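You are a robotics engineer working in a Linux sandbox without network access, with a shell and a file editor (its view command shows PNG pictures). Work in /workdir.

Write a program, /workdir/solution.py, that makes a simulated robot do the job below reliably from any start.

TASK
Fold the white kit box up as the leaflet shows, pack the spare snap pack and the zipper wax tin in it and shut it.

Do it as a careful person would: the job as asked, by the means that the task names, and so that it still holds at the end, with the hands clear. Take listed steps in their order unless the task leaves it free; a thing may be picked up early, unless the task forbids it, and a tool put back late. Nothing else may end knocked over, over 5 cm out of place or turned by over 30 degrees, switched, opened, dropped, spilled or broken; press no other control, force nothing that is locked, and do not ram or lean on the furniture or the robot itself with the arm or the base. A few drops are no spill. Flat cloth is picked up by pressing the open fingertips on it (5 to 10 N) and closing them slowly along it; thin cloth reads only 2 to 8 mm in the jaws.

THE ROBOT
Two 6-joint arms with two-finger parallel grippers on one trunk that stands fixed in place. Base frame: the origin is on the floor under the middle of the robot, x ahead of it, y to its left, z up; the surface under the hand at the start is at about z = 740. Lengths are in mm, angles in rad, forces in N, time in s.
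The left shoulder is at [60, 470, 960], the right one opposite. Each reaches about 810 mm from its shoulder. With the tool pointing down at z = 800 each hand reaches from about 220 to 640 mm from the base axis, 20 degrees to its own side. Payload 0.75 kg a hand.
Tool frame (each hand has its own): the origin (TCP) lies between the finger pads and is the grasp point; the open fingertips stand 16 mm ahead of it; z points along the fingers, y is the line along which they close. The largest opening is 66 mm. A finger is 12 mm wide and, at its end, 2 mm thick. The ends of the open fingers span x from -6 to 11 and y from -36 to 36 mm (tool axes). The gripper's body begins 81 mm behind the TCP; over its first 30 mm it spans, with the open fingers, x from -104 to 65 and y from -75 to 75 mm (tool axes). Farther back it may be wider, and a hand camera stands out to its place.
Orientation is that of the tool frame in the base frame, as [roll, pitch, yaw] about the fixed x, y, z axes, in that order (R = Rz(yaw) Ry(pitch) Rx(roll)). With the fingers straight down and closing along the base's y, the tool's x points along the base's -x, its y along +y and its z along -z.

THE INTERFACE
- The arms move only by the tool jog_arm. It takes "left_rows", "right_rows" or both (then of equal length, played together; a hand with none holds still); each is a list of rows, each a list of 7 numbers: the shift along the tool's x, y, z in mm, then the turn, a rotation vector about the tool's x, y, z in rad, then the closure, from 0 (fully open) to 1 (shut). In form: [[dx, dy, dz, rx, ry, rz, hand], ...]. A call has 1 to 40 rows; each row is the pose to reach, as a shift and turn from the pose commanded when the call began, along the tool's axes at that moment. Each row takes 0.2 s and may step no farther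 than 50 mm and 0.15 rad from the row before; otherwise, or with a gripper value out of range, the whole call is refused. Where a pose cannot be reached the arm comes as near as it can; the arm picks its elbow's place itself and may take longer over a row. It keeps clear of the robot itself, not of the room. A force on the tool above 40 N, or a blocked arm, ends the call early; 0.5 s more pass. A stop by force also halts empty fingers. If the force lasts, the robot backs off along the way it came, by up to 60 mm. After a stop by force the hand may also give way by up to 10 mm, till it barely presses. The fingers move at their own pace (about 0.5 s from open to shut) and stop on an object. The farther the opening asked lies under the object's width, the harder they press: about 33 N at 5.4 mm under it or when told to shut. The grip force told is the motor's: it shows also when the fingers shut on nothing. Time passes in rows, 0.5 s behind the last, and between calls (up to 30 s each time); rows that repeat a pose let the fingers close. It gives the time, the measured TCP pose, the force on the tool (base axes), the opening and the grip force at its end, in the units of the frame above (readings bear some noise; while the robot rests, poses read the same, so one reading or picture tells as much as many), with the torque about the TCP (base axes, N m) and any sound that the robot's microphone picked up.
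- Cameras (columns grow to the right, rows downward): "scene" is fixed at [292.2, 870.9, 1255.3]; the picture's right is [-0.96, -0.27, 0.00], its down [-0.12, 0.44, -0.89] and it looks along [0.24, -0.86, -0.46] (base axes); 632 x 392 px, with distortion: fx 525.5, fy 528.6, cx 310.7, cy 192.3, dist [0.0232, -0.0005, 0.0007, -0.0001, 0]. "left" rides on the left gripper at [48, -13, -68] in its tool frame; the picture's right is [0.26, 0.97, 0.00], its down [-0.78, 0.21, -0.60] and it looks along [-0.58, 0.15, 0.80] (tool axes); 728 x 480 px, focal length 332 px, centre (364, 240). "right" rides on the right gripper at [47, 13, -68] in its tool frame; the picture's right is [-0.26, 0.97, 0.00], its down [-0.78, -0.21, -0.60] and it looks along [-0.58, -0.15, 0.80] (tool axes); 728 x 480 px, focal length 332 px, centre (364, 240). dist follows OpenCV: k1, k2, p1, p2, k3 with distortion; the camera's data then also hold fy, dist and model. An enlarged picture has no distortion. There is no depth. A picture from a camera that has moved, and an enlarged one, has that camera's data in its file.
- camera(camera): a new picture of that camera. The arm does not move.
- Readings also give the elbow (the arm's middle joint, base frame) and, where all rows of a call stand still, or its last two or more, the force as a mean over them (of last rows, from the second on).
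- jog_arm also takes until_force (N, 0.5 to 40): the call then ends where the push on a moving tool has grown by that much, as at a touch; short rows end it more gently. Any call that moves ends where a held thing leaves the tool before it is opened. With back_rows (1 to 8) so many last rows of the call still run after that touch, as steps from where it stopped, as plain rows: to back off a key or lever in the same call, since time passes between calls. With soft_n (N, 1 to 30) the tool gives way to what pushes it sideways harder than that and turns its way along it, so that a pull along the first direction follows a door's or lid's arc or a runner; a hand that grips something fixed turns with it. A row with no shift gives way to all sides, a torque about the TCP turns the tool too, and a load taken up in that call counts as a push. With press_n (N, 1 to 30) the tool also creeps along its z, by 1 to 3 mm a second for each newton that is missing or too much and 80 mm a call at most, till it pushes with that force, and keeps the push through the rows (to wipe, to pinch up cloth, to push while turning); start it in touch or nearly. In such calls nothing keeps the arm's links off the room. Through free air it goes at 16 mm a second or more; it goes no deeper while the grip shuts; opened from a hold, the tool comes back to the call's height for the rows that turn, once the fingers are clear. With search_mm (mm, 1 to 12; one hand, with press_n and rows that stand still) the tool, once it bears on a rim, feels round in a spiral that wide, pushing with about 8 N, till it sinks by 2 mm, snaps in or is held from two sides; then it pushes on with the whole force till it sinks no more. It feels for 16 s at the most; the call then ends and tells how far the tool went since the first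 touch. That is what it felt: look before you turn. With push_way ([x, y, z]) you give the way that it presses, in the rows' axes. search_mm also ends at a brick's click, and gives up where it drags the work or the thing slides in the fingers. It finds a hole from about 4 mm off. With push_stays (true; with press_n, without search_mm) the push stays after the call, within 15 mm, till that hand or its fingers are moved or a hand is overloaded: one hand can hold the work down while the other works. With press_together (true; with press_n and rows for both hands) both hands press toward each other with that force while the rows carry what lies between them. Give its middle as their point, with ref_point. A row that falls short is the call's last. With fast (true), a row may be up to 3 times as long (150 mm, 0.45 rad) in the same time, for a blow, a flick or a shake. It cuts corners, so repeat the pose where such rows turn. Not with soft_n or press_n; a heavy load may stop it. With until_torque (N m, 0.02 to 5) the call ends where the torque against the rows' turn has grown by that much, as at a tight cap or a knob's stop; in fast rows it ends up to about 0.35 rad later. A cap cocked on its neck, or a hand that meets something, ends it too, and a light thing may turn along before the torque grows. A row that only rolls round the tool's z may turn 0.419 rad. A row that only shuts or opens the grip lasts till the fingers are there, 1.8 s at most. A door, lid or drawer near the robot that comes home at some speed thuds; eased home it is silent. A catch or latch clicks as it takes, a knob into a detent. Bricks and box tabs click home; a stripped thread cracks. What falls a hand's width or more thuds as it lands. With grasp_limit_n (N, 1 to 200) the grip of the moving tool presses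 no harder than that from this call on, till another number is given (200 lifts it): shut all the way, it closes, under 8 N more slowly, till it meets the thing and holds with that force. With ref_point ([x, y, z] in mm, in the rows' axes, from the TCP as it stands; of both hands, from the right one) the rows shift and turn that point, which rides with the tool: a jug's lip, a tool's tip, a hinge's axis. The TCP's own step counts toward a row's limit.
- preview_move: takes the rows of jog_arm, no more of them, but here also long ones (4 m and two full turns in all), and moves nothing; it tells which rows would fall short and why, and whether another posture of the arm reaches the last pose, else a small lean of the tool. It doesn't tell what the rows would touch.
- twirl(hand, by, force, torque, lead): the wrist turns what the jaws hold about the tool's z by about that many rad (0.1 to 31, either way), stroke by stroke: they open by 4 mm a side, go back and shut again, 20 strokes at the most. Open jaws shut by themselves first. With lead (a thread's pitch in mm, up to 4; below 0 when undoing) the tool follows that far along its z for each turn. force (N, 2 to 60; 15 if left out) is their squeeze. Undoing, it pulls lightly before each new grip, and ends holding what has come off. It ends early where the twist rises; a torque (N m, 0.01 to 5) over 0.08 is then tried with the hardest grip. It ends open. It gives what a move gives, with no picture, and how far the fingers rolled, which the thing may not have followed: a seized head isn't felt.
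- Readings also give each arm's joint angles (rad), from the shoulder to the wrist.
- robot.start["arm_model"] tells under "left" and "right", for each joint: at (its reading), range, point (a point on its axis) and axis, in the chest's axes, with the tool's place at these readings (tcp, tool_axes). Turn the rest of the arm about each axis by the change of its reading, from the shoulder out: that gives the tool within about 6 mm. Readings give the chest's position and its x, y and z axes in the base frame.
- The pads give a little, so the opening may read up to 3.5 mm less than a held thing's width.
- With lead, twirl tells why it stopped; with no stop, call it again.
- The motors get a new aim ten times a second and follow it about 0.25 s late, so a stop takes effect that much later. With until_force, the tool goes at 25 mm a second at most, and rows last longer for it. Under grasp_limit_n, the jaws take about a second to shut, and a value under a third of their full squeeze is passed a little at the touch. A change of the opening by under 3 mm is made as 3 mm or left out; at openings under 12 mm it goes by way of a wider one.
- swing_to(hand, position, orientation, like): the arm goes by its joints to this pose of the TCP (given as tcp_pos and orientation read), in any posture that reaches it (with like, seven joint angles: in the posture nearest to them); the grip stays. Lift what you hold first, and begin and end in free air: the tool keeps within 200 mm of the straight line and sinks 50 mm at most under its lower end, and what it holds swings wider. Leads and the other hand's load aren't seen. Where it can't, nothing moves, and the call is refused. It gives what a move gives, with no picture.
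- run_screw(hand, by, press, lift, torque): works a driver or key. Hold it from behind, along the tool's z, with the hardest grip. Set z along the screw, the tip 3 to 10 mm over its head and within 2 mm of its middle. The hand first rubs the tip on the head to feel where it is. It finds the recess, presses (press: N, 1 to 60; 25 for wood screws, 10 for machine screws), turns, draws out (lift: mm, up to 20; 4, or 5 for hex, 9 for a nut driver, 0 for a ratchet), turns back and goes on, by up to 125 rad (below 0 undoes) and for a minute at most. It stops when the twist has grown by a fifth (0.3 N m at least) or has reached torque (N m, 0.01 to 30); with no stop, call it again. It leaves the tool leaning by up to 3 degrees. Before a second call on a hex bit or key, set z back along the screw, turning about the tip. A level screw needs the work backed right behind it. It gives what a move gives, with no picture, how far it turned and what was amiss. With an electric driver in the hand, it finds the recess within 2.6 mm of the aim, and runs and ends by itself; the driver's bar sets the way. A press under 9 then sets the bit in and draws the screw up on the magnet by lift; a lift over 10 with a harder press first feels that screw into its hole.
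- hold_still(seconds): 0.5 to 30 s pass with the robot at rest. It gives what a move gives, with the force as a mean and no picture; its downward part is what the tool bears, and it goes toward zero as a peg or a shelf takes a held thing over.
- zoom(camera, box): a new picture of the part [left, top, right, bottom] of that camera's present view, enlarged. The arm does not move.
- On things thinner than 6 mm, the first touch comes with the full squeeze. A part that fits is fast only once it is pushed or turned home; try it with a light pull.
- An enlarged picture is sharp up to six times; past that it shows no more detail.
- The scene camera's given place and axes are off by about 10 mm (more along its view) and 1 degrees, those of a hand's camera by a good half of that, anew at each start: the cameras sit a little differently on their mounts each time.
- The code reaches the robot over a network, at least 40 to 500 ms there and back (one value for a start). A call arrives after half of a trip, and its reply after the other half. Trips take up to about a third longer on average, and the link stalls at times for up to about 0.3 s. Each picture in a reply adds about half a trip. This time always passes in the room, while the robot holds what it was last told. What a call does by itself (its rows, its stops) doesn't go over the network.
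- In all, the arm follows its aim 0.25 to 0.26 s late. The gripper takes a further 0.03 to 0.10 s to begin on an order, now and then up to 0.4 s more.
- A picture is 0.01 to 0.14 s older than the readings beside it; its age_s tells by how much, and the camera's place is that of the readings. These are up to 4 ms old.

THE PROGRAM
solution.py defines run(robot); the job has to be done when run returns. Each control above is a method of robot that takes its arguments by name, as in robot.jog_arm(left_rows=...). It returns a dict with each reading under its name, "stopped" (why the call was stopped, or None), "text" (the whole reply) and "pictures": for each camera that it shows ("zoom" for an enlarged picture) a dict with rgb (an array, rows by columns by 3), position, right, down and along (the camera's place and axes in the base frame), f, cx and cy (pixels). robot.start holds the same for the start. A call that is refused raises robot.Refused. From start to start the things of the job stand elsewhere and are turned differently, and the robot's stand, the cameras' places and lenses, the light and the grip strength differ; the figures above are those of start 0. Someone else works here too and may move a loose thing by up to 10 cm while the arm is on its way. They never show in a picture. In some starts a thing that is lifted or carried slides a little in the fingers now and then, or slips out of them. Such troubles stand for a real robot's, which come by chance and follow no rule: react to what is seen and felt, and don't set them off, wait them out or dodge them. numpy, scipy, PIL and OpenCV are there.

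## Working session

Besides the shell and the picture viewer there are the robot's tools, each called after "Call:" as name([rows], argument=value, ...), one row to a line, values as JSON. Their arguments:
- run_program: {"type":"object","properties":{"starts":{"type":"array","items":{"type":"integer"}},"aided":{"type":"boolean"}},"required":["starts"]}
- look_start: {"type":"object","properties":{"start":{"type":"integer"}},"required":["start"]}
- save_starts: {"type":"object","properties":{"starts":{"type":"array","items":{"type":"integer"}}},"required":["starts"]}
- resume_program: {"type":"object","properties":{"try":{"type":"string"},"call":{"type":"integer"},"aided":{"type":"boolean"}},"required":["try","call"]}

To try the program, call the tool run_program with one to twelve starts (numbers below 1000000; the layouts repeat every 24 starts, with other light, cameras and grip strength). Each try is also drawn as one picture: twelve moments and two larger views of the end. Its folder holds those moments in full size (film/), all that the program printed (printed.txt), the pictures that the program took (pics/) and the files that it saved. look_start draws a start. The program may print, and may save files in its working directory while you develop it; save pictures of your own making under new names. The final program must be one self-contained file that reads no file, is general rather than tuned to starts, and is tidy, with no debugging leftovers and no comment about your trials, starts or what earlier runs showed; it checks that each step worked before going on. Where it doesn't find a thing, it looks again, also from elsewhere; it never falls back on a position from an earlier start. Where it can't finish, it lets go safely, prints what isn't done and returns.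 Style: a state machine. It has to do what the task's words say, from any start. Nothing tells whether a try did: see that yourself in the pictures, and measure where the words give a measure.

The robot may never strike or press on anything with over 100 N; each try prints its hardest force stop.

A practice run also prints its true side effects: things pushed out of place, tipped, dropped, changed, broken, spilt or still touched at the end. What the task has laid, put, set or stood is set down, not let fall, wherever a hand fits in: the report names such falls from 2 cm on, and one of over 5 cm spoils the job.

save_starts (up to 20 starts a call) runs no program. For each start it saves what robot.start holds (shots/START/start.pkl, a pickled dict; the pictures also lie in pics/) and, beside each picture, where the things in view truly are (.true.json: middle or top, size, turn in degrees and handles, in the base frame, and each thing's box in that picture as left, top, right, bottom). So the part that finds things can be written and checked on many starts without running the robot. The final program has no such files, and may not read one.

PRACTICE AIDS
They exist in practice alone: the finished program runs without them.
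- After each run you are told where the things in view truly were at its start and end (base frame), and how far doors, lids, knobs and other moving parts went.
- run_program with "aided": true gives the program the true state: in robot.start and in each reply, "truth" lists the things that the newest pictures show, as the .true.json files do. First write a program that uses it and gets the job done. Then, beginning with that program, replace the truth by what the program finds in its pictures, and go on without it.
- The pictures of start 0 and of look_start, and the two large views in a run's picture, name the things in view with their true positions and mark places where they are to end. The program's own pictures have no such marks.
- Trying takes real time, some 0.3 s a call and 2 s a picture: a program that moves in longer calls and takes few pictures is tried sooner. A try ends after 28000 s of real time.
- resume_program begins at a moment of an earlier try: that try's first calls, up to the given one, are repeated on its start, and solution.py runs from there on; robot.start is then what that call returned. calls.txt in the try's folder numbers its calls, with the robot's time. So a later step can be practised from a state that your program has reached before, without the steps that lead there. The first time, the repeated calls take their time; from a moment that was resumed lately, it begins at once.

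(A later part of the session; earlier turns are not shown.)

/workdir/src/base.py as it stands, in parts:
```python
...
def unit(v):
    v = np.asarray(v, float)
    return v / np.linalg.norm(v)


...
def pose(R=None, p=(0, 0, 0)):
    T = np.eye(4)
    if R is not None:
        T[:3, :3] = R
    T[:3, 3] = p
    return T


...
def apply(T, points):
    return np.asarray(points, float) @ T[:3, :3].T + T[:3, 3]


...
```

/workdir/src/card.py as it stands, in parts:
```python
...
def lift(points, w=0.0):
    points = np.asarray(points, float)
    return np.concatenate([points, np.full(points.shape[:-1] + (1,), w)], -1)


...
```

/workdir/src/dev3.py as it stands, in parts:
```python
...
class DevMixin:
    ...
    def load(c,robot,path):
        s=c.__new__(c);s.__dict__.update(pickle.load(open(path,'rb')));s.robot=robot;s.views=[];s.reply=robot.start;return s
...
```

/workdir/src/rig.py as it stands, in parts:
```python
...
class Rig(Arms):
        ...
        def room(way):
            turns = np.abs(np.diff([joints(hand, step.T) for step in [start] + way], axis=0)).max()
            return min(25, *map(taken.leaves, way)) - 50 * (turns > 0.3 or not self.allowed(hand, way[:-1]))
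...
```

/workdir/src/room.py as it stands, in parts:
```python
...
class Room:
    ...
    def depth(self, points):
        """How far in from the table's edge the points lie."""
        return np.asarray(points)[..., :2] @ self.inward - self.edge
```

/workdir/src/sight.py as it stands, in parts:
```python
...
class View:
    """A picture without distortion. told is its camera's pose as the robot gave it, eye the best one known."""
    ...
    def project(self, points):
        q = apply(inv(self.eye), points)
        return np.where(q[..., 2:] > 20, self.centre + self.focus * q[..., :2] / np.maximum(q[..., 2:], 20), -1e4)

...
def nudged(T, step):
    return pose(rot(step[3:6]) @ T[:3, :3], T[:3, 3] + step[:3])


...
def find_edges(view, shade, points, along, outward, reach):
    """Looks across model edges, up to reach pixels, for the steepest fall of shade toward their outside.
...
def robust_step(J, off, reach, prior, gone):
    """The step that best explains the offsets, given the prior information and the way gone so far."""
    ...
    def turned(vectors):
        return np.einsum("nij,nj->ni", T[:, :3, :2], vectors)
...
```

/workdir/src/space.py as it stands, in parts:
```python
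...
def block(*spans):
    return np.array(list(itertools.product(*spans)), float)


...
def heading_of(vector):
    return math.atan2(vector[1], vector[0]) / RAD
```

View /workdir/pics/m.png

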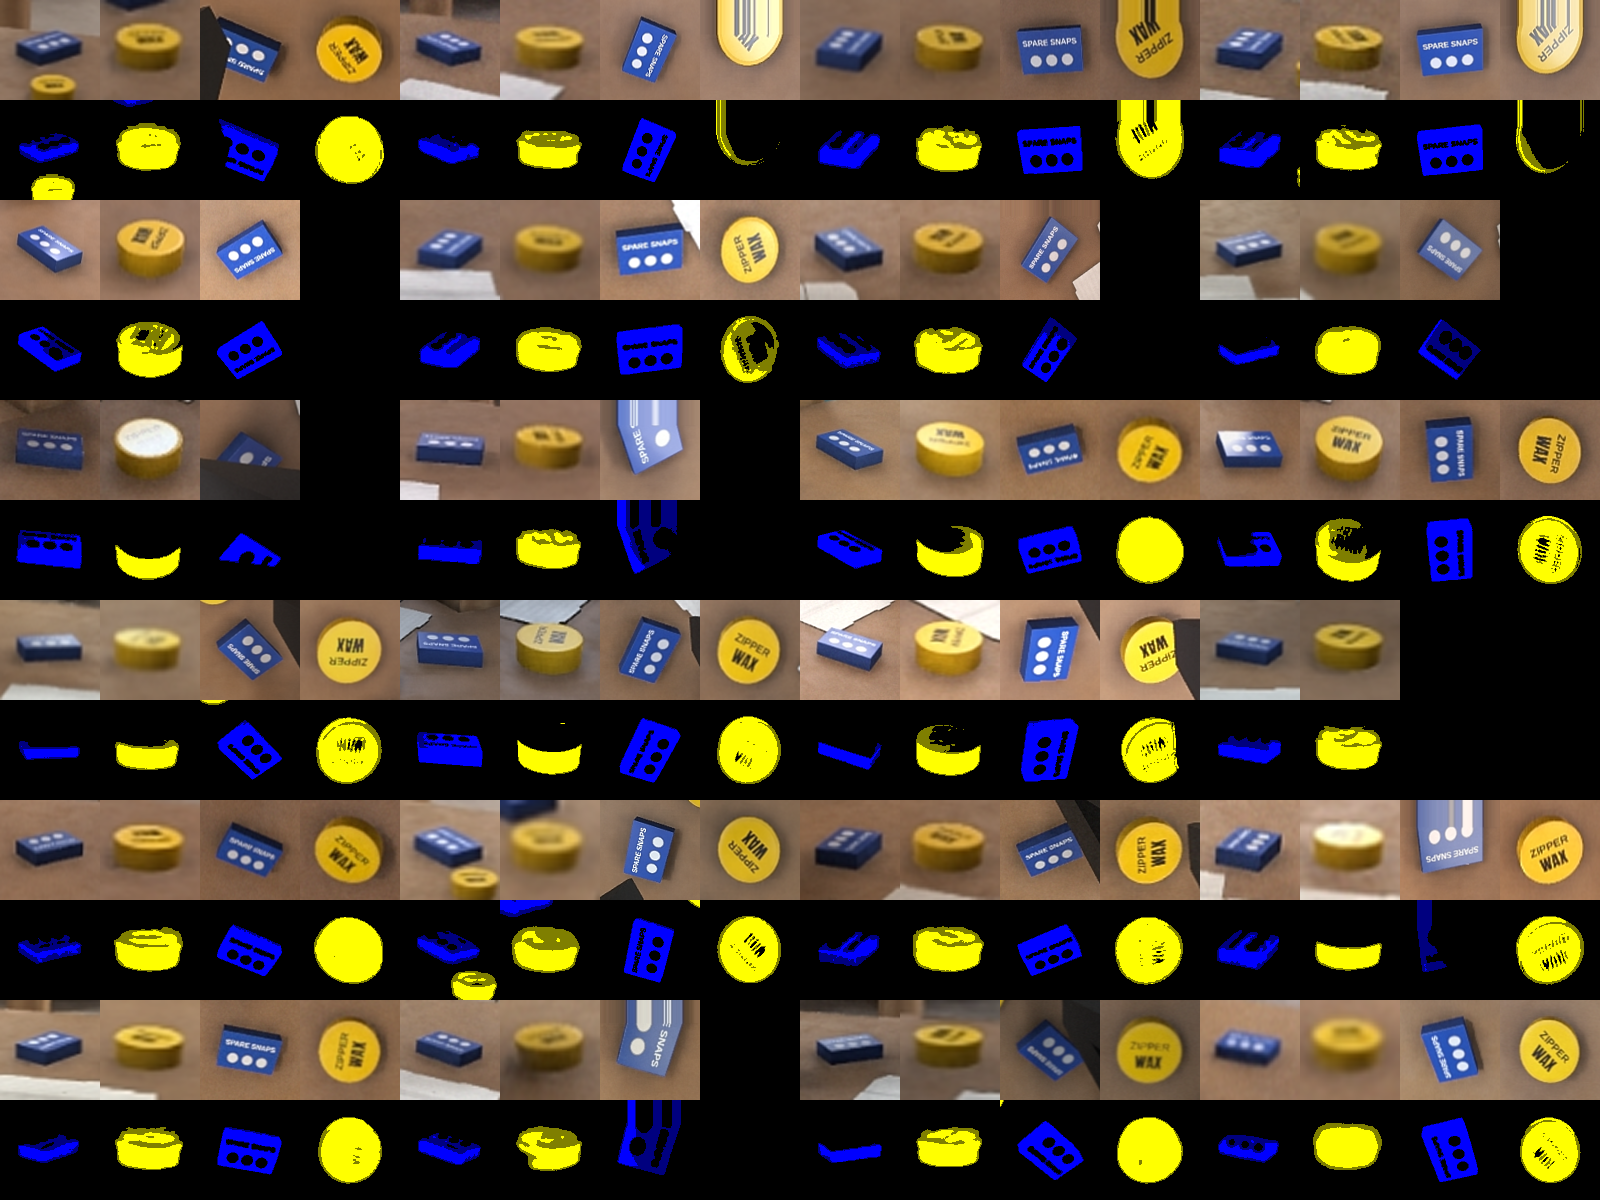

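```bash
cd /workdir; cat > src/things.py <<'E'
from room import *
# ---8<---
# ---------------------------------------------------------------- the things to pack

THICKNESS = 18.0


class Item:
    """A flat thing to pack. tint weighs a picture's log colours so that its own colour comes to more than 1."""

    def __init__(self, name, length, width, tint, across):
        self.name, self.width, self.tint, self.across = name, width, np.array(tint), across
        self.round = length == width
        turns = np.arange(20) * math.pi / 10
        outline = np.column_stack([np.cos(turns), np.sin(turns)]) if self.round else block((-1, 1), (-1, 1))
        self.corners = np.vstack([lift(outline * [length / 2, width / 2], z) for z in (0, THICKNESS)])
        self.T = None

    def points(self):
        return np.vstack([apply(self.T, self.corners * [scale, scale, 1]) for scale in (1, 0.5)])

    def blobs(self, view, room):
        """Places on the table where the view has a patch of the thing's colour that is not too large for it."""
        mask = (np.log(view.smooth + 8) @ self.tint > 1).astype("u1")
        _, _, stats, centres = cv2.connectedComponentsWithStats(cv2.morphologyEx(mask, cv2.MORPH_CLOSE, np.ones((3, 3))))
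        for area, centre in zip(stats[1:, cv2.CC_STAT_AREA], centres[1:]):
            ray = view.eye[:3, :3] @ np.r_[(centre - view.centre) / view.focus, 1]
            far = (TABLE + THICKNESS / 2 - view.eye[2, 3]) / min(ray[2], -1e-6)
            point = view.eye[:3, 3] + far * ray
            if 120 < area * (far / view.focus[0]) ** 2 < 7000 and 0 < room.depth(point) < room.back + 150 and abs(point[1]) < 750:
                yield point[:2]

    def fit(self, view, T, mm=14):
        """The pose near T at which the thing's outline suits the view best, and the share of the outline that is seen."""
        ring = apply(T, lift([(55 * math.cos(a), 55 * math.sin(a)) for a in np.arange(0, 6.28, 0.1)]))
        colours, seen = view.colours(ring[None])
        if seen.sum() < 10:
            return 0.0, T
        unlike = np.log(view.smooth + 8) - np.log(np.median(colours[seen], 0) + 8)
        shade = np.tanh(1.5 * np.linalg.norm(unlike - 0.75 * unlike.mean(-1, keepdims=True), axis=-1))
        shade[(view.hidden > 0) & (np.log(view.smooth + 8) @ self.tint < 0.7) & (view.camera in HANDS)] = np.nan
        scale = view.focus[0] / np.linalg.norm(T[:3, 3] - view.eye[:3, 3])
        prior, gone = np.diag([15, 15, 0.1, 0.001, 0.001, 0.001 if self.round else 0.5]) ** 2, np.zeros(6)
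        for reach in [max(3, scale * mm * k) for k in (1, 0.7, 0.5, 0.3, 0.2, 0.15, 0.15)]:
            corners = apply(T, self.corners)
            rim = corners[cv2.convexHull(view.project(corners).astype("f4"), returnPoints=False)[:, 0]]
            pieces = [(a + (b - a) * t, unit(b - a)) for a, b in zip(rim, np.roll(rim, -1, 0))
                      for t in np.linspace(0, 1, math.ceil(np.linalg.norm(b - a) / 4) + 2)[1:-1]]
            points, along = map(np.array, zip(*pieces))
            _, found, off, worth = find_edges(view, shade, points, along, points - corners.mean(0), reach)
            J = np.hstack([worth, np.cross(points - T[:3, 3], worth)])
            step, _ = robust_step(J[found], off[found], reach, np.linalg.inv(prior), gone)
            T, gone = nudged(T, step), gone + step
        return (found & (np.abs(off) < max(1, 1.5 * scale))).mean(), T

    def locate(self, view, place, height=0.0):
        """Fits the thing near a place, however it is turned."""
        starts = (pose(rot(Z * turn * RAD), [*place, TABLE + height]) for turn in ([0] if self.round else range(0, 180, 30)))
        return max((self.fit(view, T) for T in starts), key=lambda fit: fit[0])


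def kit():
    return [Item("spare snap pack", 68, 46, (-2.2, 0, 2.2), -31), Item("zipper wax tin", 50, 50, (0, 1.4, -1.4), 38)]
E
cat > t14.py <<'E'
import sys; sys.path.insert(0,'src')
from things import *
import pickle,json,glob
S=pickle.load(open('scenes.pkl','rb'));rooms=pickle.load(open('rooms.pkl','rb'))
for s in range(24):
    d=pickle.load(open(f'shots/{s}/start.pkl','rb'));o=[]
    th={t['name']:t for t in json.load(open(glob.glob(f'shots/{s}/pics/*scene*.true.json')[0]))['things']}
    for cam in ('scene','right','left'):
        v=View(d['pictures'][cam],cam)
        if cam=='scene': v.eye=S[s][0]
        for it in kit():
            for p in it.blobs(v,rooms[s]):
                sh,T=it.locate(v,p);t=th[it.name];e=T[:2,3]-t['centre'][:2]
                o.append(f"{cam[0]}{it.name[0]} {sh:.2f} ({e[0]:.0f},{e[1]:.0f}"+('' if it.round else f",{(heading_of(T[:,0])-t['yaw']+90)%180-90:.0f}")+')')
    print(s,*o,sep=' | ')
E
time python t14.py
```

```text
0 | ss 1.00 (-1,2,4) | sz 0.98 (-1,1) | rs 0.57 (-13,-3,-5) | rz 0.82 (-6,-2) | lz 0.58 (7,25)
1 | ss 0.99 (2,-0,-2) | sz 0.94 (2,0) | rs 0.86 (-13,-11,3)
2 | ss 1.00 (-0,1,1) | sz 1.00 (-0,0) | rs 0.81 (12,1,-1) | rz 0.54 (12,2)
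3 | ss 1.00 (-0,1,-0) | sz 1.00 (-1,1) | rs 1.00 (-18,-1,-2) | rz 0.02 (-10,-18) | rz 0.06 (371,-277) | ls 0.00 (-30,-17,-83) | lz 0.80 (-9,-8)
4 | ss 1.00 (2,0,-0) | sz 1.00 (0,1) | rs 1.00 (1,14,3)
5 | ss 0.63 (-3,6,5) | sz 1.00 (-1,2) | rs 1.00 (-16,-8,1) | rz 0.62 (-15,-11) | lz 0.58 (21,11)
6 | ss 0.99 (-0,1,-2) | sz 0.98 (-0,2) | rs 0.75 (-6,5,-4) | ls 0.03 (-22,-2,41)
7 | ss 0.99 (2,1,1) | sz 0.98 (1,2) | rs 0.99 (18,9,-2)
8 | ss 1.00 (-1,1,-0) | sz 0.10 (-9,-15) | rs 0.13 (-15,26,-2)
9 | ss 1.00 (3,1,-1) | sz 1.00 (2,0) | rs 0.26 (2,10,-90) | ls 0.12 (-32,747,-19)
10 | ss 0.25 (133,142,-46) | ss 1.00 (-0,0,-0) | sz 1.00 (-0,1) | rs 0.51 (27,-5,1) | rz 0.88 (18,-11)
11 | ss 1.00 (2,3,-0) | sz 1.00 (3,2) | rs 0.76 (10,-34,-2) | rz 0.88 (9,-29) | ls 0.00 (-20,5,9) | lz 0.00 (13,33)
12 | ss 0.91 (-2,-1,-1) | sz 0.96 (-2,1) | rs 0.57 (36,20,1) | rz 0.78 (29,18) | ls 0.07 (-39,16,29) | lz 0.46 (-5,25)
13 | ss 1.00 (1,3,1) | sz 0.84 (1,0) | rs 1.00 (3,-10,-3) | rz 0.82 (3,-4) | ls 0.24 (-70,146,-77) | ls 0.03 (-47,28,-87) | ls 0.13 (-80,399,-63) | ls 0.00 (57,-33,31) | ls 0.00 (55,-8,31) | ls 0.00 (82,-0,31) | ls 0.00 (94,-61,31) | ls 0.00 (148,-25,31) | ls 0.00 (159,-97,31) | ls 0.00 (161,-58,31) | ls 0.09 (-1,822,-75) | ls 0.32 (112,660,79) | ls 0.00 (108,855,31) | ls 0.00 (212,578,31) | ls 0.00 (177,867,31) | lz 0.28 (-7,35)
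14 | ss 0.91 (-3,-0,0) | sz 0.84 (-2,-0) | rs 0.66 (-1,-43,-0) | rz 0.46 (3,-32) | rz 0.18 (534,21) | lz 0.44 (-2,-4)
15 | ss 0.97 (1,1,1) | sz 1.00 (0,0) | rz 0.06 (367,-425) | rz 0.24 (423,-473) | lz 0.36 (11,-21)
16 | ss 0.99 (3,-1,1) | sz 0.96 (3,-0) | rs 1.00 (-15,11,-1) | rz 0.90 (-16,13)
17 | ss 0.99 (5,0,-1) | sz 0.94 (3,1) | rs 0.53 (42,-15,3) | rz 0.80 (36,-16)
18 | ss 1.00 (1,2,3) | sz 0.98 (2,2) | rs 0.71 (-8,12,5) | rz 0.98 (-4,1) | ls 0.00 (-40,8,80)
19 | ss 1.00 (-0,1,2) | sz 0.12 (-7,20) | rs 0.14 (-10,-40,3) | rz 0.88 (-9,-5) | lz 0.54 (-12,-11)
20 | ss 1.00 (0,1,5) | sz 1.00 (0,-1) | rs 0.99 (-1,4,3) | rz 0.80 (-0,-0) | ls 0.28 (1,24,1) | lz 0.08 (9,33)
21 | ss 0.99 (1,2,0) | sz 0.66 (1,4) | rs 0.34 (2,-11,-88) | ls 0.57 (8,-17,1)
22 | ss 0.96 (1,1,-4) | sz 0.92 (-0,-0) | rs 0.70 (13,15,-2) | rz 0.88 (8,15) | ls 0.00 (15,-19,-37)
23 | ss 0.99 (3,2,-0) | ss 0.09 (-110,884,-66) | ss 0.19 (-123,921,89) | sz 0.88 (3,1) | rs 0.83 (-21,-5,-1) | rz 0.92 (-17,-5) | rz 0.00 (366,-214) | ls 0.00 (-26,26,-1)
real	0m16.726s
user	0m15.408s
sys	0m1.009s
```

```bash
cd /workdir; ls runs/057_start15/pics | head; cat runs/057_start15/pics/$(ls runs/057_start15/pics | grep json | head -1); head -5 runs/057_start15/calls.txt | cut -c1-200; df -h /workdir | tail -1; nproc; free -g | head -2; sed -n 1,200p src/dev.py | grep -n "def extra" -A8
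```

```text
414_zoom.json
414_zoom.png
430_zoom.json
430_zoom.png
438_zoom.json
438_zoom.png
439_scene.json
439_scene.png
446_zoom.json
446_zoom.png
{"position": [277.5, 827.7, 1156.9], "right": [-0.9789, -0.2045, 0.0], "down": [-0.0734, 0.3514, -0.9333], "along": [0.1909, -0.9136, -0.359], "f": 1091.9, "cx": 181.6, "cy": 70.7, "age_s": 0.047}1 1.8 s jog_arm
2 6.2 s jog_arm
3 6.3 s zoom
4 12.8 s jog_arm
5 12.9 s camera
/dev/vda        252G  5.3G   76G   7% /
2
               total        used        free      shared  buff/cache   available
Mem:               3           0           3           0           0           3
85:def extra(r):
86-    return [l for l in r['text'].split('\n') if not l.startswith(('time_s','left_','right_','chest','stops so far','left joints','right joints'))]
```

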